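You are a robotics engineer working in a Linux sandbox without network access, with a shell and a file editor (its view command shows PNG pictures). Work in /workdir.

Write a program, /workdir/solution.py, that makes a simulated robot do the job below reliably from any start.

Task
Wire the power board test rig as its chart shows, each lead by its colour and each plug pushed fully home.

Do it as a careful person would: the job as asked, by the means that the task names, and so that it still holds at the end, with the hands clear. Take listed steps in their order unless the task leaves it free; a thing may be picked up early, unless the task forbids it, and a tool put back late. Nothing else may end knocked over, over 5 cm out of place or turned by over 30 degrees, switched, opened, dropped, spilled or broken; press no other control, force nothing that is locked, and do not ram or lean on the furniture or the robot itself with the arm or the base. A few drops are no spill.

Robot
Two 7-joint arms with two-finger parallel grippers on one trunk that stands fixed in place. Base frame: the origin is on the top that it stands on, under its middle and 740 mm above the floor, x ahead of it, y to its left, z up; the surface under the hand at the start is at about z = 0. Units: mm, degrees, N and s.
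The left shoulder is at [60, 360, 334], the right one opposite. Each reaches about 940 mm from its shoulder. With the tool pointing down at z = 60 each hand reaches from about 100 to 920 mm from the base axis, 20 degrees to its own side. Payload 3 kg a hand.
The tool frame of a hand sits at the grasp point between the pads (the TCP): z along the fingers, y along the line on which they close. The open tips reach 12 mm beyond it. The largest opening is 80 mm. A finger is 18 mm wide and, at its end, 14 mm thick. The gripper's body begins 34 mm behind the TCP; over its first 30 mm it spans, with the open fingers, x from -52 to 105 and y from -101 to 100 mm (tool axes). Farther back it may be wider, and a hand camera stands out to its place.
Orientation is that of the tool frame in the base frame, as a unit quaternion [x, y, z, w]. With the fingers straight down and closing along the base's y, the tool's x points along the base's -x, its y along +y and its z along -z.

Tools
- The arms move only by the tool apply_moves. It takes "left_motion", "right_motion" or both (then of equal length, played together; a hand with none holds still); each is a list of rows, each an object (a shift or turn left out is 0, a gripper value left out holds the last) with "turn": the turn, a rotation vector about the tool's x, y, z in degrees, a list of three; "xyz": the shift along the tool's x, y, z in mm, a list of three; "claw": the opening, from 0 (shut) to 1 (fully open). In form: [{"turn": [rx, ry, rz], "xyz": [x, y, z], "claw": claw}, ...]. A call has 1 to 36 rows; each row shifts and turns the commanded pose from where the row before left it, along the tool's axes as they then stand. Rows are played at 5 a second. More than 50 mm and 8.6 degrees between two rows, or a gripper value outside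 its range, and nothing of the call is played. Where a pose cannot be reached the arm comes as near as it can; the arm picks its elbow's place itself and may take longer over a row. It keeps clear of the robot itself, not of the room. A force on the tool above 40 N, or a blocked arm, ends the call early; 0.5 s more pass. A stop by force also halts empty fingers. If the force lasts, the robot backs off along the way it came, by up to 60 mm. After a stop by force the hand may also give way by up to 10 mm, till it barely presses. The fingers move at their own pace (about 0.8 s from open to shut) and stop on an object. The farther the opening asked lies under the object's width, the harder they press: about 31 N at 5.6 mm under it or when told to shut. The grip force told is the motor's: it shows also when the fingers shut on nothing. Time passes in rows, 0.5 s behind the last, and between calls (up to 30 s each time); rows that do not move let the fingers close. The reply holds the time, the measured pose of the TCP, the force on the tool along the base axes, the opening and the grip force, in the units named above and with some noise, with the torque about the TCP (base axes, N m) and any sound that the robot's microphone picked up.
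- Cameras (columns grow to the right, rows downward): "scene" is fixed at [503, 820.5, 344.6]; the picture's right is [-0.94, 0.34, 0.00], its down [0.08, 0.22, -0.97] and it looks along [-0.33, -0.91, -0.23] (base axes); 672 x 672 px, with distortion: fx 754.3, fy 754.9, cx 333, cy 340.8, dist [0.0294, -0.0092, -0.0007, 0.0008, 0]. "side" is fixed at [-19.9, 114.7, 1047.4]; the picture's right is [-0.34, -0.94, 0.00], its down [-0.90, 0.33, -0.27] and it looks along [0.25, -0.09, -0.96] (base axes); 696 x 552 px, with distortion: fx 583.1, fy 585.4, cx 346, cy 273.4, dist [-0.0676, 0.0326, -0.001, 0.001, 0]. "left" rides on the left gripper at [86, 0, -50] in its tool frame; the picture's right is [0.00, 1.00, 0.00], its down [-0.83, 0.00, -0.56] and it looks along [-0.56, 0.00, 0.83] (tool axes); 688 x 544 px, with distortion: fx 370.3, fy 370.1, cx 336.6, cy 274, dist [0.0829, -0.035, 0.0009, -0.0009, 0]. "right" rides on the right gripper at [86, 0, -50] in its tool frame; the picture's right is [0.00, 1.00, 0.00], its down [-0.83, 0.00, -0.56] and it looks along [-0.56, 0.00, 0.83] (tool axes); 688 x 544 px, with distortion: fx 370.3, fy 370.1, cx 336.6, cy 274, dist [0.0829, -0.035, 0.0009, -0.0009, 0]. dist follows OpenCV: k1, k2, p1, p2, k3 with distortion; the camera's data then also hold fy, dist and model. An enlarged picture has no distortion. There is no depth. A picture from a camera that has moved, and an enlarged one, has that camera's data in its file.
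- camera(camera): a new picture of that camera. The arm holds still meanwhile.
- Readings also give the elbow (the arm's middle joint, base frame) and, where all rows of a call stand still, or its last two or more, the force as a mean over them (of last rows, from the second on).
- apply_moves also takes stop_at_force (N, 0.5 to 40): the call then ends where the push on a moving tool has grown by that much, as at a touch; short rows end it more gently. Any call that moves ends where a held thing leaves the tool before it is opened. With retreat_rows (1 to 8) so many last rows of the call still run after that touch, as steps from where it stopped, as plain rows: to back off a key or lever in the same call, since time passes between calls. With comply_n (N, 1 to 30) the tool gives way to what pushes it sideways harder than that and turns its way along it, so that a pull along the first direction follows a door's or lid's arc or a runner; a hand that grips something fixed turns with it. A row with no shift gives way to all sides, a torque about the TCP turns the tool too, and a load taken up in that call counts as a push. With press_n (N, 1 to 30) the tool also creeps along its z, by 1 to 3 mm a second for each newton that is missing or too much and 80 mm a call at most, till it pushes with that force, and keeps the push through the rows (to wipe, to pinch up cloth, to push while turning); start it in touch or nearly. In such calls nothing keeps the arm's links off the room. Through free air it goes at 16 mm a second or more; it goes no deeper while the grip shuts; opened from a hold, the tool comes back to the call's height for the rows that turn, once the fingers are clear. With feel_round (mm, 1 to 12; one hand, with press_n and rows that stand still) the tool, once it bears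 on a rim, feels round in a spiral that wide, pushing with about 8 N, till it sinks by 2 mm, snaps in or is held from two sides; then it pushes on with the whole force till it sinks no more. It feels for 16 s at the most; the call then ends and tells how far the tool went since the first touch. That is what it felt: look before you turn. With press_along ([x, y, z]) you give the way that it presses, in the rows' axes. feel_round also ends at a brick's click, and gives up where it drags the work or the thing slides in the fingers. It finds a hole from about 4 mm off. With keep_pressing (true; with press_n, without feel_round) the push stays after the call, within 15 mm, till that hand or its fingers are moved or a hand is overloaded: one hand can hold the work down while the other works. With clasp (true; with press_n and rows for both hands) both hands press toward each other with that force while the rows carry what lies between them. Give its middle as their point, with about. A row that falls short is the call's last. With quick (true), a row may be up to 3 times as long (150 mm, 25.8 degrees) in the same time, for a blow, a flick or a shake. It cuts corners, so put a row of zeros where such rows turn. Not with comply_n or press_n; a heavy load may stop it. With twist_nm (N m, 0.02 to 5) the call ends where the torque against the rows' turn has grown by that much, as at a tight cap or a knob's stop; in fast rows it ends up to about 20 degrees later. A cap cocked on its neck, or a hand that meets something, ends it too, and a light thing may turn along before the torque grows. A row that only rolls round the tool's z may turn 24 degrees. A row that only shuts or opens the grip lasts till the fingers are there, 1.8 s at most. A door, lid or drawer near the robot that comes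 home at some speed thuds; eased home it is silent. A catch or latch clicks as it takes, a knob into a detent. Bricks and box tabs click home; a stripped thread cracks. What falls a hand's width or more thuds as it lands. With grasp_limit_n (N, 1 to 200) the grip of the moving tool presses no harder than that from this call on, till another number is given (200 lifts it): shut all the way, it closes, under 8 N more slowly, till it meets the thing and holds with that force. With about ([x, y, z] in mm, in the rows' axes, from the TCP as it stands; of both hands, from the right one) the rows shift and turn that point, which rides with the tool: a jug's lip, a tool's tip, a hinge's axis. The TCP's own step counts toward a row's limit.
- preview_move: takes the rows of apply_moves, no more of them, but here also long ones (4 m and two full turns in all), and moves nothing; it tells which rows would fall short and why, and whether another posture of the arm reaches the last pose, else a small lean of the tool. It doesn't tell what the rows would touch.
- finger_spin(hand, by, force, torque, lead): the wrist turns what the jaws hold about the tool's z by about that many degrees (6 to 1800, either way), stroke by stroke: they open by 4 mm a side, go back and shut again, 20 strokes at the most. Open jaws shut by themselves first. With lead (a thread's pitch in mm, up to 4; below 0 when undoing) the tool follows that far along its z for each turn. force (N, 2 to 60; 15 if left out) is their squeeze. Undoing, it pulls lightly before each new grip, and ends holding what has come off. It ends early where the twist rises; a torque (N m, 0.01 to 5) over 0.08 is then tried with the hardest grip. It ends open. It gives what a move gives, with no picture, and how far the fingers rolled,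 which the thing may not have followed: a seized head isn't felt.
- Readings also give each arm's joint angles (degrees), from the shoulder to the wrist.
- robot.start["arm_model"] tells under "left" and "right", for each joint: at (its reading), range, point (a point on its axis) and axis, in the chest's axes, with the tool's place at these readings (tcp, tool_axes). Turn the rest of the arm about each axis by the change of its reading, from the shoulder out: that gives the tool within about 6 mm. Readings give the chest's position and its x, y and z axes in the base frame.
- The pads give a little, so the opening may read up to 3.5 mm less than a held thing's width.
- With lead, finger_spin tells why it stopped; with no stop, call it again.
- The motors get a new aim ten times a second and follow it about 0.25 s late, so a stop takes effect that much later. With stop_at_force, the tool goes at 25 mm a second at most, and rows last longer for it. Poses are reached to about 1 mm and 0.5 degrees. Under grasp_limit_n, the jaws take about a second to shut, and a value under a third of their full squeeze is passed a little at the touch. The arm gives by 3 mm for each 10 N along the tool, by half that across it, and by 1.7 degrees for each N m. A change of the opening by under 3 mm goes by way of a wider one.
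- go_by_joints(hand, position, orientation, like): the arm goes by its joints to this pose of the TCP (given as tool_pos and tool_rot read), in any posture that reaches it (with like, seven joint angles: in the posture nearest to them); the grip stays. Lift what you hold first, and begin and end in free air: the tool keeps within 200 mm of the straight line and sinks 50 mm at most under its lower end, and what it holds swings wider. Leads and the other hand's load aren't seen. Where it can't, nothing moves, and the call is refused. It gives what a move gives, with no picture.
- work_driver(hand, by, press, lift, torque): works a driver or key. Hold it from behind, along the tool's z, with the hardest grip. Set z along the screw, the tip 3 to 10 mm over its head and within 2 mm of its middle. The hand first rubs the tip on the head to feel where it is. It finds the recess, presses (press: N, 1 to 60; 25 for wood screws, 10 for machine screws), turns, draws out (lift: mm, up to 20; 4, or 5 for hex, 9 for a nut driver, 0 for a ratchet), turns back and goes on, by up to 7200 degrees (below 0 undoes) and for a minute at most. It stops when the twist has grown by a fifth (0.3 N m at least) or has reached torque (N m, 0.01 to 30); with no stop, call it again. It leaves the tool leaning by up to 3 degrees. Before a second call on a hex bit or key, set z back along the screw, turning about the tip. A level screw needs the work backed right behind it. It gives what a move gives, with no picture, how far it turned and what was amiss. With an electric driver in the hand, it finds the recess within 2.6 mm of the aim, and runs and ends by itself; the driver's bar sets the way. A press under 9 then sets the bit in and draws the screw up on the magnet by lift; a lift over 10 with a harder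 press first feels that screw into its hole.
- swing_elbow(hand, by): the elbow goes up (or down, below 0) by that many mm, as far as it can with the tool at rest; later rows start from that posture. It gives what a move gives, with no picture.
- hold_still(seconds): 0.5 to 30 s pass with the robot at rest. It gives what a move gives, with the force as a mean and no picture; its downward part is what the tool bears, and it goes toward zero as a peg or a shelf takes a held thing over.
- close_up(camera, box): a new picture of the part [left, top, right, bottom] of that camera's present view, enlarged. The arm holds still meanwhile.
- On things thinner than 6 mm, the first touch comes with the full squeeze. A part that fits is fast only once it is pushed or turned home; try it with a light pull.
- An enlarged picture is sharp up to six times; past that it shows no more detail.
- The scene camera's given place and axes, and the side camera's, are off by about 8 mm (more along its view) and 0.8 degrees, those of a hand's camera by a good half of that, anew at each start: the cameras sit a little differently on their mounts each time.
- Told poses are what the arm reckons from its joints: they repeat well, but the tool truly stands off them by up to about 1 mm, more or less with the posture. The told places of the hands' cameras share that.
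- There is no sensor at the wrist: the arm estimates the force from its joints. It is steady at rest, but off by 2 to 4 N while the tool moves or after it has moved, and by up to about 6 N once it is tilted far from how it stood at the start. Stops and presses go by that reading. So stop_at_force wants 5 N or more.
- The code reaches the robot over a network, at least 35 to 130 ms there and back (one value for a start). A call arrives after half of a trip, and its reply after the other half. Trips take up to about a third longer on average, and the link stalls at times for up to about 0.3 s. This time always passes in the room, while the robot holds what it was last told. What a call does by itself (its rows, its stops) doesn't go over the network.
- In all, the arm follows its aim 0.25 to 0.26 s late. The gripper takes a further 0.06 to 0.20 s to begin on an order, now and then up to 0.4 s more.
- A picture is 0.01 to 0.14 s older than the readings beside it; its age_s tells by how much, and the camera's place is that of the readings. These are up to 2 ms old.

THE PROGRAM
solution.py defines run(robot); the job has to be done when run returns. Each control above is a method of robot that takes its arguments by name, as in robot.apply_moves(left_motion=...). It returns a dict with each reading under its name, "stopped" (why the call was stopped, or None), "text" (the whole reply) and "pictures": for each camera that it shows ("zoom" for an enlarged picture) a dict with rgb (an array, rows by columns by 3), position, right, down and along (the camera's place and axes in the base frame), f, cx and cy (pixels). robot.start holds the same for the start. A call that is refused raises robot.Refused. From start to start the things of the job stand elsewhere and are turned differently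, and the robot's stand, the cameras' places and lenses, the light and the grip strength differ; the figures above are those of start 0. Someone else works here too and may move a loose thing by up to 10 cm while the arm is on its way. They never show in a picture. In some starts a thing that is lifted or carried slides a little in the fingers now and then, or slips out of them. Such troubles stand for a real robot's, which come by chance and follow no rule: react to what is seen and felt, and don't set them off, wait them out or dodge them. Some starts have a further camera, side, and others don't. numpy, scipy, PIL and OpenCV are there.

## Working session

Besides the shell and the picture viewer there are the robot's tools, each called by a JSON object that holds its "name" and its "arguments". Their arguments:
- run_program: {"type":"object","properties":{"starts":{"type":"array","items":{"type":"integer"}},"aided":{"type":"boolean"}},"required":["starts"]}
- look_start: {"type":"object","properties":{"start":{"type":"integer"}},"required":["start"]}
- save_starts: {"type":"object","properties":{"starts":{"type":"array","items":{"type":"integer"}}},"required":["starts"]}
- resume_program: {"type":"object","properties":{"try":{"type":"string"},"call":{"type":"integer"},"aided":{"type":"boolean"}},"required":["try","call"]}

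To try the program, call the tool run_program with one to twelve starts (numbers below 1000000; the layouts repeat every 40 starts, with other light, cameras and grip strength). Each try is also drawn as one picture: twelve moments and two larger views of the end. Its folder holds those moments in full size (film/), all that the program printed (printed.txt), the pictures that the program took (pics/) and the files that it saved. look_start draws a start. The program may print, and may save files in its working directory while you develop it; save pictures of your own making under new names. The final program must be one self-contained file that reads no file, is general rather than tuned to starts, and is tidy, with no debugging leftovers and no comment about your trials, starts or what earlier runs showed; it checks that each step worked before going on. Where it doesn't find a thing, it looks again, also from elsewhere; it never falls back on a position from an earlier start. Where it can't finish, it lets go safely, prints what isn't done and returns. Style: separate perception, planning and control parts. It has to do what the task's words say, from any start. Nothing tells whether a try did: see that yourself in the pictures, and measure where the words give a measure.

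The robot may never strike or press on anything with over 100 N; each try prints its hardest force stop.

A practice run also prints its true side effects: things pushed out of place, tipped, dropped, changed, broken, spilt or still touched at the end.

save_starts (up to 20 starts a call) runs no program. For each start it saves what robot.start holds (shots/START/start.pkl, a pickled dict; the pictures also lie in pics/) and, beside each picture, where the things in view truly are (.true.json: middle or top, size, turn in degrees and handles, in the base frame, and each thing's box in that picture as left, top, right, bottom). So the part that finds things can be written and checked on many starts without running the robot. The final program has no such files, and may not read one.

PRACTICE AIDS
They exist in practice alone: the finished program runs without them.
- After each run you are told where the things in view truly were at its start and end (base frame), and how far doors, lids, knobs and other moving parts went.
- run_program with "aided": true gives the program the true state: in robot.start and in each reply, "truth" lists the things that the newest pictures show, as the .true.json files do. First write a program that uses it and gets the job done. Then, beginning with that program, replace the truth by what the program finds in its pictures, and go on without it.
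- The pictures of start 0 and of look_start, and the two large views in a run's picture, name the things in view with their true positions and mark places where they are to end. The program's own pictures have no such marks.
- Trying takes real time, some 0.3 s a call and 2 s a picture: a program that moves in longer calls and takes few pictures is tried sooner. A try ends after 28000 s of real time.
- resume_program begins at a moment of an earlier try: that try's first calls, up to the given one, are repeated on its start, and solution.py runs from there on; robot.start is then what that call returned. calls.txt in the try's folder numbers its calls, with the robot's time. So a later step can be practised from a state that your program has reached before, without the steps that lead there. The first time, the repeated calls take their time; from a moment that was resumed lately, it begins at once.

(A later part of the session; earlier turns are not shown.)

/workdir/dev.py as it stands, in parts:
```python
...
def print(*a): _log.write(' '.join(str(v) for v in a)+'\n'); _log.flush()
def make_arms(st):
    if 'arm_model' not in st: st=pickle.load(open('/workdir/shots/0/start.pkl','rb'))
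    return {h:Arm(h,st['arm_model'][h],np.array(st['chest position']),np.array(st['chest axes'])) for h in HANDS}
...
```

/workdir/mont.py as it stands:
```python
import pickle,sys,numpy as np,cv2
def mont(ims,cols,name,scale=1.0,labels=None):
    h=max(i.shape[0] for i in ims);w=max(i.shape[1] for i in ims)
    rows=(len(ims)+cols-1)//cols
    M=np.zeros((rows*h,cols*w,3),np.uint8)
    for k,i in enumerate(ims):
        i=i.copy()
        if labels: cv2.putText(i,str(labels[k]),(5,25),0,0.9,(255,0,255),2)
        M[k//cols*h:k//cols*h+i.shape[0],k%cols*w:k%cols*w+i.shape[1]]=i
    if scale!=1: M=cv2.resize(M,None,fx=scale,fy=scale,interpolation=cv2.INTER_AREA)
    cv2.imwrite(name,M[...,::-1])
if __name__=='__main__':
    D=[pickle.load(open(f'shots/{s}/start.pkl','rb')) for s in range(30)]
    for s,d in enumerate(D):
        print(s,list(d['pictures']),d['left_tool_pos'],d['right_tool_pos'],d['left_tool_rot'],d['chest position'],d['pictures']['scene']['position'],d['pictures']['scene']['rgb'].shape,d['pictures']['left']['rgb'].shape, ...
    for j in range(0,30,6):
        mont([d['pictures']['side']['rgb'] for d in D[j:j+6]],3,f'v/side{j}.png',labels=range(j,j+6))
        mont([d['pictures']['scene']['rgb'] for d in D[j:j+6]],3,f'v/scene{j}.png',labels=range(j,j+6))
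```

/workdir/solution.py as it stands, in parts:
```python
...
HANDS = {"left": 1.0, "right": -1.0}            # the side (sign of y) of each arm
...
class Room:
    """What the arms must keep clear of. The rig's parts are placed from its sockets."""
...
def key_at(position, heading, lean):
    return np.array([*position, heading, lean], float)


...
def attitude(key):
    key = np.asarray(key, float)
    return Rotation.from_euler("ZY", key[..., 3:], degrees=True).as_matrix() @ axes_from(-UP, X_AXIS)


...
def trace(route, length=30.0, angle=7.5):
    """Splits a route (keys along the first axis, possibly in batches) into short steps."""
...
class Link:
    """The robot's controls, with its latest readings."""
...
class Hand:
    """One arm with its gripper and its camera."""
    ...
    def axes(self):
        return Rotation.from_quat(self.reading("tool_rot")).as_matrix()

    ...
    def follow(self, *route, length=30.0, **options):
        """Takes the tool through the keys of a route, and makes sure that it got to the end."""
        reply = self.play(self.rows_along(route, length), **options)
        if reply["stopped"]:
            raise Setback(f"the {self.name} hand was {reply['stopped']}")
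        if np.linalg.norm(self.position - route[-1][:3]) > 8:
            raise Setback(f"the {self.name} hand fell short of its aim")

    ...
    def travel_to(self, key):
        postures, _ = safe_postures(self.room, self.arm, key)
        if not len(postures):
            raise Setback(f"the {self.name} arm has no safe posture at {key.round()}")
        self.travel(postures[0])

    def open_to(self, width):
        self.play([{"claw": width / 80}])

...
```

{"name": "run_program", "arguments": {"starts": [1,2,3,4,5,9,10,11,13,15,22,23], "aided": true}}

```text
start 1: the program crashed; ended at 16 s after 12 calls; force stops 0; side effects: none; picture: runs/013_start1/film.png
truly, at the start (base frame, mm): red test lead middle [83.0, -42.0, 2.0]; red banana plug middle [118.0, 106.0, 6.0], turned -19.0 degrees; red banana plug middle [48.0, -190.0, 6.0], turned -19.0 degrees; yellow test lead middle [256.0, 57.0, 3.0]; yellow banana plug middle [262.0, 209.0, 6.0], turned -8.0 degrees; yellow banana plug middle [247.0, -94.0, 10.0], turned 26.0 degrees; black test lead middle [262.0, -118.0, 2.0]; black banana plug middle [212.0, 83.0, 6.0], turned 11.0 degrees; black banana plug middle [313.0, -318.0, 6.0], turned 11.0 degrees; blue test lead middle [188.0, -197.0, 2.0]; blue banana plug middle [212.0, -47.0, 6.0], turned -14.0 degrees; blue banana plug middle [164.0, -347.0, 6.0], turned -14.0 degrees; green test lead middle [273.0, -83.0, 7.0]; green banana plug middle [270.0, 69.0, 6.0], turned -176.0 degrees; green banana plug middle [270.0, -235.0, 6.0], turned -7.0 degrees; wiring chart middle [595.0, -28.0, 133.0], turned -88.0 degrees
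truly, at the end (base frame, mm): red test lead middle [83.0, -42.0, 2.0]; red banana plug middle [118.0, 106.0, 6.0], turned -19.0 degrees; red banana plug middle [48.0, -190.0, 6.0], turned -19.0 degrees; yellow test lead middle [256.0, 57.0, 3.0]; yellow banana plug middle [262.0, 209.0, 6.0], turned -8.0 degrees; yellow banana plug middle [247.0, -94.0, 10.0], turned 26.0 degrees; black test lead middle [262.0, -118.0, 2.0]; black banana plug middle [212.0, 83.0, 6.0], turned 11.0 degrees; black banana plug middle [313.0, -318.0, 6.0], turned 11.0 degrees; blue test lead middle [188.0, -197.0, 2.0]; blue banana plug middle [212.0, -47.0, 6.0], turned -14.0 degrees; blue banana plug middle [164.0, -347.0, 6.0], turned -14.0 degrees; green test lead middle [273.0, -83.0, 7.0]; green banana plug middle [270.0, 69.0, 6.0], turned -176.0 degrees; green banana plug middle [270.0, -235.0, 6.0], turned -7.0 degrees; wiring chart middle [595.0, -28.0, 133.0], turned -88.0 degrees
Traceback (most recent call last):
  File "solution.py", line 785, in run
    hand.travel_to(viewpoint(centre,heading,lean,d)); o=snap(hand,f'{h}{i}'); views.append(View(o['pictures'][h]))
    ~~~~~~~~~~~~~~^^^^^^^^^^^^^^^^^^^^^^^^^^^^^^^^^^
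  File "solution.py", line 740, in travel_to
    raise Setback(f"the {self.name} arm has no safe posture at {key.round()}")
<run_path>.Setback: the left arm has no safe posture at [445. -52. 300. 180. -45.]

start 2: the program crashed; ended at 12 s after 9 calls; force stops 0; side effects: none; picture: runs/013_start2/film.png
truly, at the start (base frame, mm): red test lead middle [46.0, 53.0, 2.0]; red banana plug middle [-6.0, 195.0, 6.0], turned 17.0 degrees; red banana plug middle [93.0, -91.0, 9.0], turned 159.0 degrees; yellow test lead middle [120.0, -13.0, 2.0]; yellow banana plug middle [150.0, 136.0, 6.0], turned -12.0 degrees; yellow banana plug middle [85.0, -160.0, 6.0], turned -15.0 degrees; black test lead middle [245.0, 15.0, 2.0]; black banana plug middle [233.0, 222.0, 6.0], turned 1.0 degrees; black banana plug middle [257.0, -192.0, 6.0], turned 1.0 degrees; blue test lead middle [128.0, -76.0, 3.0]; blue banana plug middle [89.0, 71.0, 6.0], turned 5.0 degrees; blue banana plug middle [165.0, -223.0, 6.0], turned 11.0 degrees; green test lead middle [207.0, -158.0, 2.0]; green banana plug middle [214.0, -7.0, 6.0], turned -8.0 degrees; green banana plug middle [200.0, -310.0, 6.0], turned -8.0 degrees; wiring chart middle [545.0, 37.0, 133.0], turned -91.0 degrees
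truly, at the end (base frame, mm): red test lead middle [46.0, 53.0, 2.0]; red banana plug middle [-6.0, 195.0, 6.0], turned 17.0 degrees; red banana plug middle [93.0, -91.0, 9.0], turned 159.0 degrees; yellow test lead middle [120.0, -13.0, 2.0]; yellow banana plug middle [150.0, 136.0, 6.0], turned -12.0 degrees; yellow banana plug middle [85.0, -160.0, 6.0], turned -15.0 degrees; black test lead middle [245.0, 15.0, 2.0]; black banana plug middle [233.0, 222.0, 6.0], turned 1.0 degrees; black banana plug middle [257.0, -192.0, 6.0], turned 1.0 degrees; blue test lead middle [128.0, -76.0, 3.0]; blue banana plug middle [89.0, 71.0, 6.0], turned 5.0 degrees; blue banana plug middle [165.0, -223.0, 6.0], turned 11.0 degrees; green test lead middle [207.0, -158.0, 2.0]; green banana plug middle [214.0, -7.0, 6.0], turned -8.0 degrees; green banana plug middle [200.0, -310.0, 6.0], turned -8.0 degrees; wiring chart middle [545.0, 37.0, 133.0], turned -91.0 degrees
Traceback (most recent call last):
  File "solution.py", line 657, in call
    reply = getattr(self.robot, control)(**arguments)
Refused: it found no way there; nothing moved

The above exception was the direct cause of the following exception:

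Traceback (most recent call last):
  File "solution.py", line 785, in run
    hand.travel_to(viewpoint(centre,heading,lean,d)); o=snap(hand,f'{h}{i}'); views.append(View(o['pictures'][h]))
    ~~~~~~~~~~~~~~^^^^^^^^^^^^^^^^^^^^^^^^^^^^^^^^^^
  File "solution.py", line 741, in travel_to
    self.travel(postures[0])
    ~~~~~~~~~~~^^^^^^^^^^^^^
  File "solution.py", line 732, in travel
    reply = self.call("go_by_joints", hand=self.name, position=at[0].tolist(), like=q.tolist(),
  File "solution.py", line 691, in call
    reply = self.link.call(control, **arguments)
  File "solution.py", line 762, in _logged
    try: o=_call(self,control,**k)
           ~~~~~^^^^^^^^^^^^^^^^^^
  File "solution.py", line 659, in call
    raise Setback(f"{control} was refused: {refusal}") from refusal
<run_path>.Setback: go_by_joints was refused: it found no way there; nothing moved

start 3: the program crashed; ended at 14 s after 9 calls; force stops 0; side effects: none; picture: runs/013_start3/film.png
truly, at the start (base frame, mm): red test lead middle [158.0, 55.0, 4.0]; red banana plug middle [118.0, 189.0, 6.0], turned -171.0 degrees; red banana plug middle [269.0, 28.0, 16.0], turned 125.0 degrees; yellow test lead middle [221.0, 95.0, 2.0]; yellow banana plug middle [224.0, 247.0, 6.0], turned -6.0 degrees; yellow banana plug middle [218.0, -57.0, 6.0], turned -6.0 degrees; black test lead middle [256.0, -8.0, 2.0]; black banana plug middle [273.0, 198.0, 6.0], turned -7.0 degrees; black banana plug middle [239.0, -214.0, 6.0], turned -7.0 degrees; blue test lead middle [172.0, -79.0, 7.0]; blue banana plug middle [155.0, 71.0, 6.0], turned -165.0 degrees; blue banana plug middle [200.0, -228.0, 6.0], turned 14.0 degrees; green test lead middle [260.0, -126.0, 2.0]; green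 banana plug middle [277.0, 25.0, 6.0], turned -54.0 degrees; green banana plug middle [243.0, -277.0, 6.0], turned -11.0 degrees; wiring chart middle [598.0, -9.0, 133.0], turned -89.0 degrees
truly, at the end (base frame, mm): red test lead middle [158.0, 55.0, 4.0]; red banana plug middle [118.0, 189.0, 6.0], turned -171.0 degrees; red banana plug middle [269.0, 28.0, 16.0], turned 125.0 degrees; yellow test lead middle [221.0, 95.0, 2.0]; yellow banana plug middle [224.0, 247.0, 6.0], turned -6.0 degrees; yellow banana plug middle [218.0, -57.0, 6.0], turned -6.0 degrees; black test lead middle [256.0, -8.0, 2.0]; black banana plug middle [273.0, 198.0, 6.0], turned -7.0 degrees; black banana plug middle [239.0, -214.0, 6.0], turned -7.0 degrees; blue test lead middle [172.0, -79.0, 7.0]; blue banana plug middle [155.0, 71.0, 6.0], turned -165.0 degrees; blue banana plug middle [200.0, -228.0, 6.0], turned 14.0 degrees; green test lead middle [260.0, -126.0, 2.0]; green banana plug middle [277.0, 25.0, 6.0], turned -54.0 degrees; green banana plug middle [243.0, -277.0, 6.0], turned -11.0 degrees
Traceback (most recent call last):
  File "solution.py", line 657, in call
    reply = getattr(self.robot, control)(**arguments)
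Refused: it found no way there; nothing moved

The above exception was the direct cause of the following exception:

Traceback (most recent call last):
  File "solution.py", line 785, in run
    hand.travel_to(viewpoint(centre,heading,lean,d)); o=snap(hand,f'{h}{i}'); views.append(View(o['pictures'][h]))
    ~~~~~~~~~~~~~~^^^^^^^^^^^^^^^^^^^^^^^^^^^^^^^^^^
  File "solution.py", line 741, in travel_to
    self.travel(postures[0])
    ~~~~~~~~~~~^^^^^^^^^^^^^
  File "solution.py", line 732, in travel
    reply = self.call("go_by_joints", hand=self.name, position=at[0].tolist(), like=q.tolist(),
  File "solution.py", line 691, in call
    reply = self.link.call(control, **arguments)
  File "solution.py", line 762, in _logged
    try: o=_call(self,control,**k)
           ~~~~~^^^^^^^^^^^^^^^^^^
  File "solution.py", line 659, in call
    raise Setback(f"{control} was refused: {refusal}") from refusal
<run_path>.Setback: go_by_joints was refused: it found no way there; nothing moved

start 4: the program crashed; ended at 12 s after 9 calls; force stops 0; side effects: none; picture: runs/013_start4/film.png
truly, at the start (base frame, mm): red test lead middle [69.0, -50.0, 2.0]; red banana plug middle [49.0, 100.0, 6.0], turned 3.0 degrees; red banana plug middle [90.0, -201.0, 6.0], turned 2.0 degrees; yellow test lead middle [133.0, 13.0, 2.0]; yellow banana plug middle [157.0, 163.0, 6.0], turned -14.0 degrees; yellow banana plug middle [109.0, -137.0, 6.0], turned -14.0 degrees; black test lead middle [211.0, -8.0, 3.0]; black banana plug middle [220.0, 194.0, 6.0], turned -20.0 degrees; black banana plug middle [238.0, -211.0, 6.0], turned 1.0 degrees; blue test lead middle [184.0, -166.0, 2.0]; blue banana plug middle [172.0, -15.0, 6.0], turned -1.0 degrees; blue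 banana plug middle [195.0, -318.0, 6.0], turned -1.0 degrees; green test lead middle [216.0, -92.0, 2.0]; green banana plug middle [241.0, 57.0, 6.0], turned -21.0 degrees; green banana plug middle [203.0, -244.0, 6.0], turned -11.0 degrees; wiring chart middle [551.0, -36.0, 133.0], turned -90.0 degrees
truly, at the end (base frame, mm): red test lead middle [69.0, -50.0, 2.0]; red banana plug middle [49.0, 100.0, 6.0], turned 3.0 degrees; red banana plug middle [90.0, -201.0, 6.0], turned 2.0 degrees; yellow test lead middle [133.0, 13.0, 2.0]; yellow banana plug middle [157.0, 163.0, 6.0], turned -14.0 degrees; yellow banana plug middle [109.0, -137.0, 6.0], turned -14.0 degrees; black test lead middle [211.0, -8.0, 3.0]; black banana plug middle [220.0, 194.0, 6.0], turned -20.0 degrees; black banana plug middle [238.0, -211.0, 6.0], turned 1.0 degrees; blue test lead middle [184.0, -166.0, 2.0]; blue banana plug middle [172.0, -15.0, 6.0], turned -1.0 degrees; blue banana plug middle [195.0, -318.0, 6.0], turned -1.0 degrees; green test lead middle [216.0, -92.0, 2.0]; green banana plug middle [241.0, 57.0, 6.0], turned -21.0 degrees; green banana plug middle [203.0, -244.0, 6.0], turned -11.0 degrees; wiring chart middle [551.0, -36.0, 133.0], turned -90.0 degrees
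Traceback (most recent call last):
  File "solution.py", line 657, in call
    reply = getattr(self.robot, control)(**arguments)
Refused: it found no way there; nothing moved

The above exception was the direct cause of the following exception:

Traceback (most recent call last):
  File "solution.py", line 785, in run
    hand.travel_to(viewpoint(centre,heading,lean,d)); o=snap(hand,f'{h}{i}'); views.append(View(o['pictures'][h]))
    ~~~~~~~~~~~~~~^^^^^^^^^^^^^^^^^^^^^^^^^^^^^^^^^^
  File "solution.py", line 741, in travel_to
    self.travel(postures[0])
    ~~~~~~~~~~~^^^^^^^^^^^^^
  File "solution.py", line 732, in travel
    reply = self.call("go_by_joints", hand=self.name, position=at[0].tolist(), like=q.tolist(),
  File "solution.py", line 691, in call
    reply = self.link.call(control, **arguments)
  File "solution.py", line 762, in _logged
    try: o=_call(self,control,**k)
           ~~~~~^^^^^^^^^^^^^^^^^^
  File "solution.py", line 659, in call
    raise Setback(f"{control} was refused: {refusal}") from refusal
<run_path>.Setback: go_by_joints was refused: it found no way there; nothing moved

start 5: the program crashed; ended at 16 s after 12 calls; force stops 0; side effects: none; picture: runs/013_start5/film.png
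truly, at the start (base frame, mm): red test lead middle [140.0, 48.0, 2.0]; red banana plug middle [147.0, 200.0, 6.0], turned -8.0 degrees; red banana plug middle [133.0, -103.0, 6.0], turned -8.0 degrees; yellow test lead middle [190.0, 186.0, 2.0]; yellow banana plug middle [192.0, 338.0, 6.0], turned -5.0 degrees; yellow banana plug middle [189.0, 34.0, 6.0], turned -6.0 degrees; black test lead middle [246.0, 33.0, 2.0]; black banana plug middle [229.0, 239.0, 6.0], turned 2.0 degrees; black banana plug middle [264.0, -173.0, 6.0], turned 2.0 degrees; blue test lead middle [175.0, -123.0, 2.0]; blue banana plug middle [160.0, 28.0, 6.0], turned 1.0 degrees; blue banana plug middle [191.0, -275.0, 6.0], turned 1.0 degrees; green test lead middle [207.0, 11.0, 2.0]; green banana plug middle [224.0, 162.0, 6.0], turned -11.0 degrees; green banana plug middle [191.0, -140.0, 6.0], turned -11.0 degrees; wiring chart middle [548.0, 84.0, 133.0], turned -91.0 degrees
truly, at the end (base frame, mm): red test lead middle [140.0, 48.0, 2.0]; red banana plug middle [147.0, 200.0, 6.0], turned -8.0 degrees; red banana plug middle [133.0, -103.0, 6.0], turned -8.0 degrees; yellow test lead middle [190.0, 186.0, 2.0]; yellow banana plug middle [192.0, 338.0, 6.0], turned -5.0 degrees; yellow banana plug middle [189.0, 34.0, 6.0], turned -6.0 degrees; black test lead middle [246.0, 33.0, 2.0]; black banana plug middle [229.0, 239.0, 6.0], turned 2.0 degrees; black banana plug middle [264.0, -173.0, 6.0], turned 2.0 degrees; blue test lead middle [175.0, -123.0, 2.0]; blue banana plug middle [160.0, 28.0, 6.0], turned 1.0 degrees; blue banana plug middle [191.0, -275.0, 6.0], turned 1.0 degrees; green test lead middle [207.0, 11.0, 2.0]; green banana plug middle [224.0, 162.0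, 6.0], turned -11.0 degrees; green banana plug middle [191.0, -140.0, 6.0], turned -11.0 degrees; wiring chart middle [548.0, 84.0, 133.0], turned -91.0 degrees
Traceback (most recent call last):
  File "solution.py", line 785, in run
    hand.travel_to(viewpoint(centre,heading,lean,d)); o=snap(hand,f'{h}{i}'); views.append(View(o['pictures'][h]))
    ~~~~~~~~~~~~~~^^^^^^^^^^^^^^^^^^^^^^^^^^^^^^^^^^
  File "solution.py", line 740, in travel_to
    raise Setback(f"the {self.name} arm has no safe posture at {key.round()}")
<run_path>.Setback: the left arm has no safe posture at [407.  48. 300. 180. -45.]

start 9: the program crashed; ended at 16 s after 12 calls; force stops 0; side effects: none; picture: runs/013_start9/film.png
truly, at the start (base frame, mm): red test lead middle [106.0, -23.0, 2.0]; red banana plug middle [115.0, 129.0, 6.0], turned -8.0 degrees; red banana plug middle [98.0, -175.0, 6.0], turned -7.0 degrees; yellow test lead middle [246.0, 142.0, 2.0]; yellow banana plug middle [239.0, 294.0, 6.0], turned -2.0 degrees; yellow banana plug middle [258.0, -10.0, 6.0], turned 2.0 degrees; black test lead middle [309.0, -23.0, 2.0]; black banana plug middle [304.0, 184.0, 6.0], turned -1.0 degrees; black banana plug middle [314.0, -230.0, 6.0], turned -1.0 degrees; blue test lead middle [168.0, -129.0, 3.0]; blue banana plug middle [102.0, 7.0, 10.0], turned 175.0 degrees; blue banana plug middle [231.0, -268.0, 6.0], turned 20.0 degrees; green test lead middle [237.0, 3.0, 2.0]; green banana plug middle [199.0, 151.0, 6.0], turned 9.0 degrees; green banana plug middle [274.0, -144.0, 6.0], turned 9.0 degrees; wiring chart middle [591.0, 0.0, 133.0], turned -90.0 degrees
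truly, at the end (base frame, mm): red test lead middle [106.0, -23.0, 2.0]; red banana plug middle [115.0, 129.0, 6.0], turned -8.0 degrees; red banana plug middle [98.0, -175.0, 6.0], turned -7.0 degrees; yellow test lead middle [246.0, 142.0, 2.0]; yellow banana plug middle [239.0, 294.0, 6.0], turned -2.0 degrees; yellow banana plug middle [258.0, -10.0, 6.0], turned 2.0 degrees; black test lead middle [309.0, -23.0, 2.0]; black banana plug middle [304.0, 184.0, 6.0], turned -1.0 degrees; black banana plug middle [314.0, -230.0, 6.0], turned -1.0 degrees; blue test lead middle [168.0, -129.0, 3.0]; blue banana plug middle [102.0, 7.0, 10.0], turned 175.0 degrees; blue banana plug middle [231.0, -268.0, 6.0], turned 20.0 degrees; green test lead middle [237.0, 3.0, 2.0]; green banana plug middle [199.0, 151.0, 6.0], turned 9.0 degrees; green banana plug middle [274.0, -144.0, 6.0], turned 9.0 degrees; wiring chart middle [591.0, 0.0, 133.0], turned -90.0 degrees
Traceback (most recent call last):
  File "solution.py", line 785, in run
    hand.travel_to(viewpoint(centre,heading,lean,d)); o=snap(hand,f'{h}{i}'); views.append(View(o['pictures'][h]))
    ~~~~~~~~~~~~~~^^^^^^^^^^^^^^^^^^^^^^^^^^^^^^^^^^
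  File "solution.py", line 740, in travel_to
    raise Setback(f"the {self.name} arm has no safe posture at {key.round()}")
<run_path>.Setback: the left arm has no safe posture at [446.   4. 300. 180. -45.]

start 10: the program crashed; ended at 15 s after 12 calls; force stops 0; side effects: none; picture: runs/013_start10/film.png
truly, at the start (base frame, mm): red test lead middle [176.0, -60.0, 4.0]; red banana plug middle [181.0, 89.0, 6.0], turned 5.0 degrees; red banana plug middle [157.0, -210.0, 6.0], turned -12.0 degrees; yellow test lead middle [235.0, -50.0, 2.0]; yellow banana plug middle [229.0, 102.0, 6.0], turned -2.0 degrees; yellow banana plug middle [242.0, -202.0, 6.0], turned -3.0 degrees; black test lead middle [299.0, -86.0, 2.0]; black banana plug middle [296.0, 120.0, 6.0], turned -2.0 degrees; black banana plug middle [301.0, -293.0, 6.0], turned -2.0 degrees; blue test lead middle [180.0, -161.0, 2.0]; blue banana plug middle [147.0, -12.0, 6.0], turned 11.0 degrees; blue banana plug middle [205.0, -310.0, 6.0], turned 5.0 degrees; green test lead middle [259.0, -183.0, 2.0]; green banana plug middle [265.0, -31.0, 6.0], turned -7.0 degrees; green banana plug middle [254.0, -335.0, 6.0], turned -7.0 degrees; wiring chart middle [587.0, -121.0, 133.0], turned -92.0 degrees
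truly, at the end (base frame, mm): red test lead middle [176.0, -60.0, 4.0]; red banana plug middle [181.0, 89.0, 6.0], turned 5.0 degrees; red banana plug middle [157.0, -210.0, 6.0], turned -12.0 degrees; yellow test lead middle [235.0, -50.0, 2.0]; yellow banana plug middle [229.0, 102.0, 6.0], turned -2.0 degrees; yellow banana plug middle [242.0, -202.0, 6.0], turned -3.0 degrees; black test lead middle [299.0, -86.0, 2.0]; black banana plug middle [296.0, 120.0, 6.0], turned -2.0 degrees; black banana plug middle [301.0, -293.0, 6.0], turned -2.0 degrees; blue test lead middle [180.0, -161.0, 2.0]; blue banana plug middle [147.0, -12.0, 6.0], turned 11.0 degrees; blue banana plug middle [205.0, -310.0, 6.0], turned 5.0 degrees; green test lead middle [259.0, -183.0, 2.0]; green banana plug middle [265.0, -31.0, 6.0], turned -7.0 degrees; green banana plug middle [254.0, -335.0, 6.0], turned -7.0 degrees; wiring chart middle [587.0, -121.0, 133.0], turned -92.0 degrees
Traceback (most recent call last):
  File "solution.py", line 785, in run
    hand.travel_to(viewpoint(centre,heading,lean,d)); o=snap(hand,f'{h}{i}'); views.append(View(o['pictures'][h]))
    ~~~~~~~~~~~~~~^^^^^^^^^^^^^^^^^^^^^^^^^^^^^^^^^^
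  File "solution.py", line 740, in travel_to
    raise Setback(f"the {self.name} arm has no safe posture at {key.round()}")
<run_path>.Setback: the left arm has no safe posture at [449. -99. 300. 180. -45.]

start 11: the program crashed; ended at 16 s after 12 calls; force stops 0; side effects: none; picture: runs/013_start11/film.png
truly, at the start (base frame, mm): red test lead middle [175.0, 169.0, 2.0]; red banana plug middle [222.0, 314.0, 6.0], turned -23.0 degrees; red banana plug middle [128.0, 25.0, 6.0], turned -23.0 degrees; yellow test lead middle [239.0, 37.0, 4.0]; yellow banana plug middle [244.0, 187.0, 6.0], turned -6.0 degrees; yellow banana plug middle [191.0, -103.0, 9.0], turned -150.0 degrees; black test lead middle [293.0, -17.0, 2.0]; black banana plug middle [279.0, 190.0, 6.0], turned 1.0 degrees; black banana plug middle [307.0, -223.0, 6.0], turned 1.0 degrees; blue test lead middle [191.0, -103.0, 2.0]; blue banana plug middle [221.0, 46.0, 6.0], turned -16.0 degrees; blue banana plug middle [163.0, -253.0, 6.0], turned -16.0 degrees; green test lead middle [248.0, -62.0, 3.0]; green banana plug middle [265.0, 87.0, 6.0], turned -44.0 degrees; green banana plug middle [252.0, -214.0, 6.0], turned -9.0 degrees; wiring chart middle [593.0, -6.0, 133.0], turned -92.0 degrees
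truly, at the end (base frame, mm): red test lead middle [175.0, 169.0, 2.0]; red banana plug middle [222.0, 314.0, 6.0], turned -23.0 degrees; red banana plug middle [128.0, 25.0, 6.0], turned -23.0 degrees; yellow test lead middle [239.0, 37.0, 4.0]; yellow banana plug middle [244.0, 187.0, 6.0], turned -6.0 degrees; yellow banana plug middle [191.0, -103.0, 9.0], turned -150.0 degrees; black test lead middle [293.0, -17.0, 2.0]; black banana plug middle [279.0, 190.0, 6.0], turned 1.0 degrees; black banana plug middle [307.0, -223.0, 6.0], turned 1.0 degrees; blue test lead middle [191.0, -103.0, 2.0]; blue banana plug middle [221.0, 46.0, 6.0], turned -16.0 degrees; blue banana plug middle [163.0, -253.0, 6.0], turned -16.0 degrees; green test lead middle [248.0, -62.0, 3.0]; green banana plug middle [265.0, 87.0, 6.0], turned -44.0 degrees; green banana plug middle [252.0, -214.0, 6.0], turned -9.0 degrees; wiring chart middle [593.0, -6.0, 133.0], turned -92.0 degrees
Traceback (most recent call last):
  File "solution.py", line 785, in run
    hand.travel_to(viewpoint(centre,heading,lean,d)); o=snap(hand,f'{h}{i}'); views.append(View(o['pictures'][h]))
    ~~~~~~~~~~~~~~^^^^^^^^^^^^^^^^^^^^^^^^^^^^^^^^^^
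  File "solution.py", line 740, in travel_to
    raise Setback(f"the {self.name} arm has no safe posture at {key.round()}")
<run_path>.Setback: the left arm has no safe posture at [450.   0. 300. 180. -45.]

start 13: the program crashed; ended at 16 s after 12 calls; force stops 0; side effects: none; picture: runs/013_start13/film.png
truly, at the start (base frame, mm): red test lead middle [165.0, 176.0, 3.0]; red banana plug middle [198.0, 324.0, 6.0], turned -16.0 degrees; red banana plug middle [114.0, 33.0, 6.0], turned -112.0 degrees; yellow test lead middle [142.0, 43.0, 2.0]; yellow banana plug middle [126.0, 194.0, 6.0], turned 1.0 degrees; yellow banana plug middle [158.0, -108.0, 6.0], turned 0.0 degrees; black test lead middle [304.0, 118.0, 2.0]; black banana plug middle [313.0, 325.0, 6.0], turned -5.0 degrees; black banana plug middle [296.0, -89.0, 6.0], turned -5.0 degrees; blue test lead middle [198.0, -37.0, 2.0]; blue banana plug middle [220.0, 114.0, 6.0], turned -13.0 degrees; blue banana plug middle [176.0, -187.0, 6.0], turned -13.0 degrees; green test lead middle [253.0, -109.0, 2.0]; green banana plug middle [278.0, 41.0, 6.0], turned -15.0 degrees; green banana plug middle [227.0, -259.0, 6.0], turned -15.0 degrees; wiring chart middle [586.0, 65.0, 133.0], turned -87.0 degrees
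truly, at the end (base frame, mm): red test lead middle [165.0, 176.0, 3.0]; red banana plug middle [198.0, 324.0, 6.0], turned -16.0 degrees; red banana plug middle [114.0, 33.0, 6.0], turned -112.0 degrees; yellow test lead middle [142.0, 43.0, 2.0]; yellow banana plug middle [126.0, 194.0, 6.0], turned 1.0 degrees; yellow banana plug middle [158.0, -108.0, 6.0], turned 0.0 degrees; black test lead middle [304.0, 118.0, 2.0]; black banana plug middle [313.0, 325.0, 6.0], turned -5.0 degrees; black banana plug middle [296.0, -89.0, 6.0], turned -5.0 degrees; blue test lead middle [198.0, -37.0, 2.0]; blue banana plug middle [220.0, 114.0, 6.0], turned -13.0 degrees; blue banana plug middle [176.0, -187.0, 6.0], turned -13.0 degrees; green test lead middle [253.0, -109.0, 2.0]; green banana plug middle [278.0, 41.0, 6.0], turned -15.0 degrees; green banana plug middle [227.0, -259.0, 6.0], turned -15.0 degrees; wiring chart middle [586.0, 65.0, 133.0], turned -87.0 degrees
Traceback (most recent call last):
  File "solution.py", line 785, in run
    hand.travel_to(viewpoint(centre,heading,lean,d)); o=snap(hand,f'{h}{i}'); views.append(View(o['pictures'][h]))
    ~~~~~~~~~~~~~~^^^^^^^^^^^^^^^^^^^^^^^^^^^^^^^^^^
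  File "solution.py", line 740, in travel_to
    raise Setback(f"the {self.name} arm has no safe posture at {key.round()}")
<run_path>.Setback: the left arm has no safe posture at [448.  48. 300. 180. -45.]

start 15: the program crashed; ended at 19 s after 12 calls; force stops 0; side effects: none; picture: runs/013_start15/film.png
truly, at the start (base frame, mm): red test lead middle [189.0, 54.0, 3.0]; red banana plug middle [208.0, 205.0, 6.0], turned -12.0 degrees; red banana plug middle [177.0, -97.0, 6.0], turned -87.0 degrees; yellow test lead middle [165.0, -102.0, 2.0]; yellow banana plug middle [213.0, 42.0, 6.0], turned -24.0 degrees; yellow banana plug middle [120.0, -247.0, 6.0], turned -19.0 degrees; black test lead middle [291.0, -46.0, 2.0]; black banana plug middle [273.0, 160.0, 6.0], turned 2.0 degrees; black banana plug middle [309.0, -252.0, 6.0], turned 3.0 degrees; blue test lead middle [180.0, -232.0, 3.0]; blue banana plug middle [116.0, -94.0, 6.0], turned -59.0 degrees; blue banana plug middle [234.0, -374.0, 6.0], turned 13.0 degrees; green test lead middle [287.0, -182.0, 2.0]; green banana plug middle [268.0, -32.0, 6.0], turned 2.0 degrees; green banana plug middle [305.0, -333.0, 6.0], turned 2.0 degrees; wiring chart middle [596.0, -160.0, 133.0], turned -91.0 degrees
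truly, at the end (base frame, mm): red test lead middle [189.0, 54.0, 3.0]; red banana plug middle [208.0, 205.0, 6.0], turned -12.0 degrees; red banana plug middle [177.0, -97.0, 6.0], turned -87.0 degrees; yellow test lead middle [165.0, -102.0, 2.0]; yellow banana plug middle [213.0, 42.0, 6.0], turned -24.0 degrees; yellow banana plug middle [120.0, -247.0, 6.0], turned -19.0 degrees; black test lead middle [291.0, -46.0, 2.0]; black banana plug middle [273.0, 160.0, 6.0], turned 2.0 degrees; black banana plug middle [309.0, -252.0, 6.0], turned 3.0 degrees; blue test lead middle [180.0, -232.0, 3.0]; blue banana plug middle [116.0, -94.0, 6.0], turned -59.0 degrees; blue banana plug middle [234.0, -374.0, 6.0], turned 13.0 degrees; green test lead middle [287.0, -182.0, 2.0]; green banana plug middle [268.0, -32.0, 6.0], turned 2.0 degrees; green banana plug middle [305.0, -333.0, 6.0], turned 2.0 degrees; wiring chart middle [596.0, -160.0, 133.0], turned -91.0 degrees
Traceback (most recent call last):
  File "solution.py", line 785, in run
    hand.travel_to(viewpoint(centre,heading,lean,d)); o=snap(hand,f'{h}{i}'); views.append(View(o['pictures'][h]))
    ~~~~~~~~~~~~~~^^^^^^^^^^^^^^^^^^^^^^^^^^^^^^^^^^
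  File "solution.py", line 740, in travel_to
    raise Setback(f"the {self.name} arm has no safe posture at {key.round()}")
<run_path>.Setback: the left arm has no safe posture at [448. -99. 300. 180. -45.]

start 22: the program crashed; ended at 19 s after 12 calls; force stops 0; side effects: none; picture: runs/013_start22/film.png
truly, at the start (base frame, mm): red test lead middle [125.0, -4.0, 4.0]; red banana plug middle [77.0, 140.0, 6.0], turned 9.0 degrees; red banana plug middle [180.0, -145.0, 9.0], turned -21.0 degrees; yellow test lead middle [175.0, 12.0, 2.0]; yellow banana plug middle [213.0, 159.0, 6.0], turned -21.0 degrees; yellow banana plug middle [118.0, -127.0, 6.0], turned -36.0 degrees; black test lead middle [295.0, 54.0, 2.0]; black banana plug middle [294.0, 261.0, 6.0], turned -2.0 degrees; black banana plug middle [296.0, -153.0, 6.0], turned -2.0 degrees; blue test lead middle [186.0, -66.0, 2.0]; blue banana plug middle [209.0, 85.0, 6.0], turned -14.0 degrees; blue banana plug middle [163.0, -216.0, 6.0], turned -15.0 degrees; green test lead middle [280.0, -126.0, 2.0]; green banana plug middle [279.0, 26.0, 6.0], turned -5.0 degrees; green banana plug middle [280.0, -278.0, 6.0], turned -5.0 degrees; wiring chart middle [600.0, -11.0, 133.0], turned -91.0 degrees
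truly, at the end (base frame, mm): red test lead middle [125.0, -4.0, 4.0]; red banana plug middle [77.0, 140.0, 6.0], turned 9.0 degrees; red banana plug middle [180.0, -145.0, 9.0], turned -21.0 degrees; yellow test lead middle [175.0, 12.0, 2.0]; yellow banana plug middle [213.0, 159.0, 6.0], turned -21.0 degrees; yellow banana plug middle [118.0, -127.0, 6.0], turned -36.0 degrees; black test lead middle [295.0, 54.0, 2.0]; black banana plug middle [294.0, 261.0, 6.0], turned -2.0 degrees; black banana plug middle [296.0, -153.0, 6.0], turned -2.0 degrees; blue test lead middle [186.0, -66.0, 2.0]; blue banana plug middle [209.0, 85.0, 6.0], turned -14.0 degrees; blue banana plug middle [163.0, -216.0, 6.0], turned -15.0 degrees; green test lead middle [280.0, -126.0, 2.0]; green banana plug middle [279.0, 26.0, 6.0], turned -5.0 degrees; green banana plug middle [280.0, -278.0, 6.0], turned -5.0 degrees; wiring chart middle [600.0, -11.0, 133.0], turned -91.0 degrees
Traceback (most recent call last):
  File "solution.py", line 785, in run
    hand.travel_to(viewpoint(centre,heading,lean,d)); o=snap(hand,f'{h}{i}'); views.append(View(o['pictures'][h]))
    ~~~~~~~~~~~~~~^^^^^^^^^^^^^^^^^^^^^^^^^^^^^^^^^^
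  File "solution.py", line 740, in travel_to
    raise Setback(f"the {self.name} arm has no safe posture at {key.round()}")
<run_path>.Setback: the left arm has no safe posture at [441.   5. 300. 180. -45.]

start 23: the program crashed; ended at 15 s after 12 calls; force stops 0; side effects: none; picture: runs/013_start23/film.png
truly, at the start (base frame, mm): red test lead middle [143.0, -36.0, 2.0]; red banana plug middle [194.0, 107.0, 6.0], turned -25.0 degrees; red banana plug middle [93.0, -179.0, 6.0], turned -25.0 degrees; yellow test lead middle [227.0, 76.0, 2.0]; yellow banana plug middle [204.0, 226.0, 6.0], turned 4.0 degrees; yellow banana plug middle [251.0, -74.0, 6.0], turned 4.0 degrees; black test lead middle [292.0, -110.0, 2.0]; black banana plug middle [271.0, 95.0, 6.0], turned 6.0 degrees; black banana plug middle [312.0, -316.0, 6.0], turned 3.0 degrees; blue test lead middle [182.0, -107.0, 2.0]; blue banana plug middle [198.0, 44.0, 6.0], turned -11.0 degrees; blue banana plug middle [167.0, -258.0, 6.0], turned -11.0 degrees; green test lead middle [261.0, -130.0, 2.0]; green banana plug middle [259.0, 21.0, 6.0], turned 2.0 degrees; green banana plug middle [246.0, -281.0, 6.0], turned -11.0 degrees; wiring chart middle [585.0, -159.0, 133.0], turned -93.0 degrees
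truly, at the end (base frame, mm): red test lead middle [143.0, -36.0, 2.0]; red banana plug middle [194.0, 107.0, 6.0], turned -25.0 degrees; red banana plug middle [93.0, -179.0, 6.0], turned -25.0 degrees; yellow test lead middle [227.0, 76.0, 2.0]; yellow banana plug middle [204.0, 226.0, 6.0], turned 4.0 degrees; yellow banana plug middle [251.0, -74.0, 6.0], turned 4.0 degrees; black test lead middle [292.0, -110.0, 2.0]; black banana plug middle [271.0, 95.0, 6.0], turned 6.0 degrees; black banana plug middle [312.0, -316.0, 6.0], turned 3.0 degrees; blue test lead middle [182.0, -107.0, 2.0]; blue banana plug middle [198.0, 44.0, 6.0], turned -11.0 degrees; blue banana plug middle [167.0, -258.0, 6.0], turned -11.0 degrees; green test lead middle [261.0, -130.0, 2.0]; green banana plug middle [259.0, 21.0, 6.0], turned 2.0 degrees; green banana plug middle [246.0, -281.0, 6.0], turned -11.0 degrees; wiring chart middle [585.0, -159.0, 133.0], turned -93.0 degrees
Traceback (most recent call last):
  File "solution.py", line 785, in run
    hand.travel_to(viewpoint(centre,heading,lean,d)); o=snap(hand,f'{h}{i}'); views.append(View(o['pictures'][h]))
    ~~~~~~~~~~~~~~^^^^^^^^^^^^^^^^^^^^^^^^^^^^^^^^^^
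  File "solution.py", line 740, in travel_to
    raise Setback(f"the {self.name} arm has no safe posture at {key.round()}")
<run_path>.Setback: the left arm has no safe posture at [451. -52. 300. 180. -45.]
```

```bash
cd /workdir && for s in 2 3 4 1; do grep -v camera runs/013_start$s/log.txt | sed -n '7,10p' | sed -E "s/([0-9]\.[0-9]{2})[0-9]+/\1/g; s/ F \[.*\] w [0-9.]+//; s/go_by_joints was refused: it found no way there; nothing moved//" | cut -c1-260; echo; done
```

```text
  #7 go_by_joints left 0  [264.7, -0.3, 415.5] q [ 11 -27  37 126  25  88  40] ('dq', array([ 1. ,  0.4, -0.6, -0.1, -0.6, -0.1,  0.8]))   t 11.4 dt 2.4
10 [311.6   3.   42.3]
  #9 go_by_joints REFUSED  {'hand': 'left', 'position': [97.84, 3.04, 371.64], 'like': [18.61, -63.96, 50.69, 143.68, 40.46, 85.56, 46.03], 'orientation': [-5.28e-17, 0.99, 9.31e-18, 0.04]}

  #7 go_by_joints left 0  [265.3, 0.1, 414.8] q [  2 -30  43 126  29  90  36] ('dq', array([ 1.8,  0.9, -1.2,  0. , -1.1, -0.6,  1.2]))   t 12.9 dt 2.7
10 [355.9 -11.4  42.3]
  #9 go_by_joints REFUSED  {'hand': 'left', 'position': [142.12, -11.36, 371.64], 'like': [3.81, -68.47, 54.76, 140.14, 46.67, 89.48, 35.36], 'orientation': [2.10e-16, 0.99, 6.83e-18, 0.04]}

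  #7 go_by_joints left 0  [264.7, -0.5, 415.0] q [ 25 -23  26 126  21  86  44] ('dq', array([ 0.3,  0.1, -0.2, -0.1, -0.2,  0. ,  0.3]))   t 11.8 dt 1.9
10 [304.  -58.2  42.3]
  #9 go_by_joints REFUSED  {'hand': 'left', 'position': [90.21, -58.22, 371.64], 'like': [33.70, -36.78, 46.45, 136.92, 22.28, 70.28, 66.53], 'orientation': [6.04e-17, 0.99, 6.75e-17, 0.04]}

  #7 go_by_joints left 0  [264.7, -0.0, 415.7] q [ 24 -23  26 126  21  86  44] ('dq', array([ 0.2,  0. ,  0. , -0.1, -0.2,  0. ,  0.3]))   t 11.9 dt 1.8
10 [352.9 -51.7  42.3]
  #9 go_by_joints left 0  [138.6, -52.3, 371.6] q [ 27 -37  47 137  23  70  59] ('dq', array([ 0.3,  0.5, -0.1, -0.2, -0.5,  0. ,  0.5]))   t 13.6 dt 1.7
  #11 go_by_joints left 0  [334.0, -28.7, 334.2] q [ 13   0  42 116   2  84   4] ('dq', array([ 2.9,  0.1, -3. , -0. ,  0.2, -0. , -0.1]))   t 15.8 dt 2.6
```

```bash
cd /workdir && rm -f v/a.png && python3 - <<'EOF'
import pickle
from mont import mont
S=[1,3,4,5,8,12,14,18]
D=[pickle.load(open(f'shots/{s}/start.pkl','rb')) for s in S]
mont([d['pictures']['scene']['rgb'] for d in D],4,'v/a.png',labels=S,scale=0.55)
print([(s,d['pictures'].get('side',{}).get('position')) for s,d in zip(S,D)])
EOF
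```

```text
[(1, array([  17.8,  113.8, 1005.3])), (3, array([-41.3, 143.7, 952.5])), (4, array([  32.6, -240.5, 1059.9])), (5, array([-100.4,  -76. ,  976.9])), (8, array([  76.4, -112.6, 1001.2])), (12, array([ -53.5,   54.6, 1071.5])), (14, array([-105.2,  184.1, 1295.1])), (18, array([  -1.2, -189.5, 1027.8]))]
```

View /workdir/v/a.png

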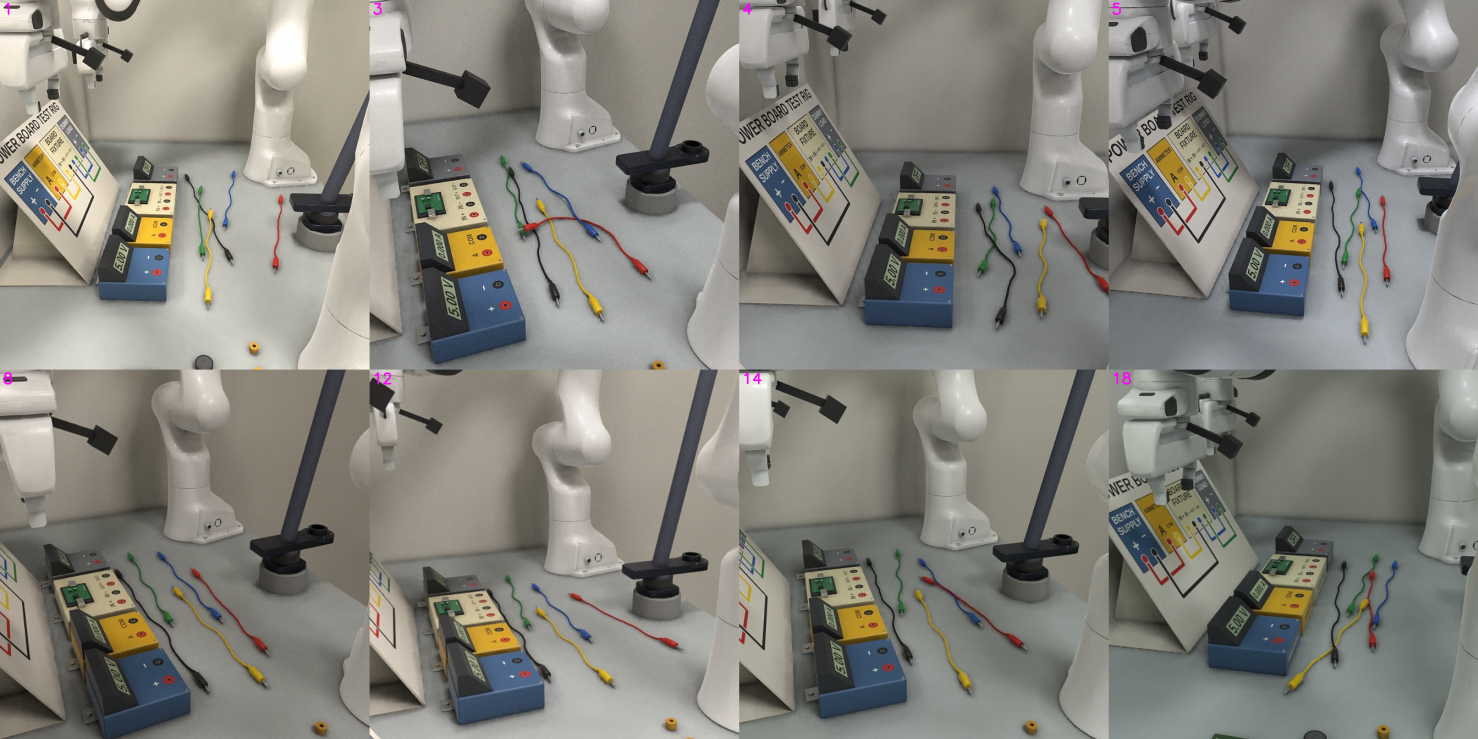

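```bash
cd /workdir && cat >> dev.py <<'EOF'
import traceback
def guarded(f):
    def run(robot):
        try: f(robot)
        except Exception: print(traceback.format_exc()); builtins.print('EXC',traceback.format_exc().splitlines()[-1])
    return run
EOF
cat > e1.py <<'EOF'
@guarded
def run(robot):
    link=Link(robot); room=Room(make_arms(robot.start)); H={h:Hand(link,room,h) for h in HANDS}
    for h,hand in H.items():
        k=hand.key; k[2]=400; k2=k.copy(); k2[0]=450; hand.follow(k,k2,length=48)
    for h,hand in H.items(): hand.travel_to(key_at([330,400*HANDS[h],420],180,0)); hand.open_to(20)
    hand=H['left']; hand.travel_to(key_at([300,0,300],180,0))
    def probe(*route):
        rows=[]; position,axes=hand.position,hand.axes; keys=[route[0]]+trace(list(route),10)
        for key in keys:
            rows.append({"xyz":(axes.T@(key[:3]-position)).tolist(),"turn":Rotation.from_matrix(axes.T@attitude(key)).as_rotvec(degrees=True).tolist()}); position,axes=key[:3],attitude(key)
        o=robot.preview_move(left_motion=rows); print('PROBE',route[0],route[-1],len(rows),o['text'][:420].replace('\n',' / '))
    for z in (30,150,300,420):
        for heading in (180,90,0):
            probe(key_at([300,0,z],heading,0),key_at([0,0,z],heading,0))
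    for y in (-100,-160):
        probe(key_at([300,y,30],90,0),key_at([0,y,30],90,0))
    probe(key_at([300,-60,30],90,0),key_at([300,-360,30],90,0))
    probe(key_at([300,-300,30],90,0),key_at([60,-300,30],90,0))
EOF
cat src/[a-z]_*.py dev.py e1.py > solution.py
```

```text
(no output)
```

{"name": "run_program", "arguments": {"starts": [0], "aided": true}}

```text
start 0: the program ran to its end; ended at 14 s after 23 calls; force stops 0; side effects: none; picture: runs/014_start0/film.png
truly, at the start (base frame, mm): red test lead middle [198.0, 75.0, 4.0]; red banana plug middle [209.0, 224.0, 6.0], turned 2.0 degrees; red banana plug middle [173.0, -74.0, 6.0], turned -10.0 degrees; yellow test lead middle [198.0, 51.0, 2.0]; yellow banana plug middle [152.0, 195.0, 6.0], turned 13.0 degrees; yellow banana plug middle [232.0, -97.0, 6.0], turned 2.0 degrees; black test lead middle [277.0, 34.0, 3.0]; black banana plug middle [304.0, 239.0, 6.0], turned -11.0 degrees; black banana plug middle [243.0, -170.0, 9.0], turned 170.0 degrees; blue test lead middle [222.0, -181.0, 2.0]; blue banana plug middle [213.0, -30.0, 6.0], turned 1.0 degrees; blue banana plug middle [226.0, -333.0, 6.0], turned -4.0 degrees; green test lead middle [254.0, -99.0, 2.0]; green banana plug middle [269.0, 52.0, 6.0], turned -13.0 degrees; green banana plug middle [240.0, -250.0, 6.0], turned -13.0 degrees; wiring chart middle [596.0, 57.0, 133.0], turned -90.0 degrees
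truly, at the end (base frame, mm): red test lead middle [198.0, 75.0, 4.0]; red banana plug middle [209.0, 224.0, 6.0], turned 2.0 degrees; red banana plug middle [173.0, -74.0, 6.0], turned -10.0 degrees; yellow test lead middle [198.0, 51.0, 2.0]; yellow banana plug middle [152.0, 195.0, 6.0], turned 13.0 degrees; yellow banana plug middle [232.0, -97.0, 6.0], turned 2.0 degrees; black test lead middle [277.0, 34.0, 3.0]; black banana plug middle [304.0, 239.0, 6.0], turned -11.0 degrees; black banana plug middle [243.0, -170.0, 9.0], turned 170.0 degrees; blue test lead middle [222.0, -181.0, 2.0]; blue banana plug middle [213.0, -30.0, 6.0], turned 1.0 degrees; blue banana plug middle [226.0, -333.0, 6.0], turned -4.0 degrees; green test lead middle [254.0, -99.0, 2.0]; green banana plug middle [269.0, 52.0, 6.0], turned -13.0 degrees; green banana plug middle [240.0, -250.0, 6.0], turned -13.0 degrees; wiring chart middle [596.0, 57.0, 133.0], turned -90.0 degrees
```

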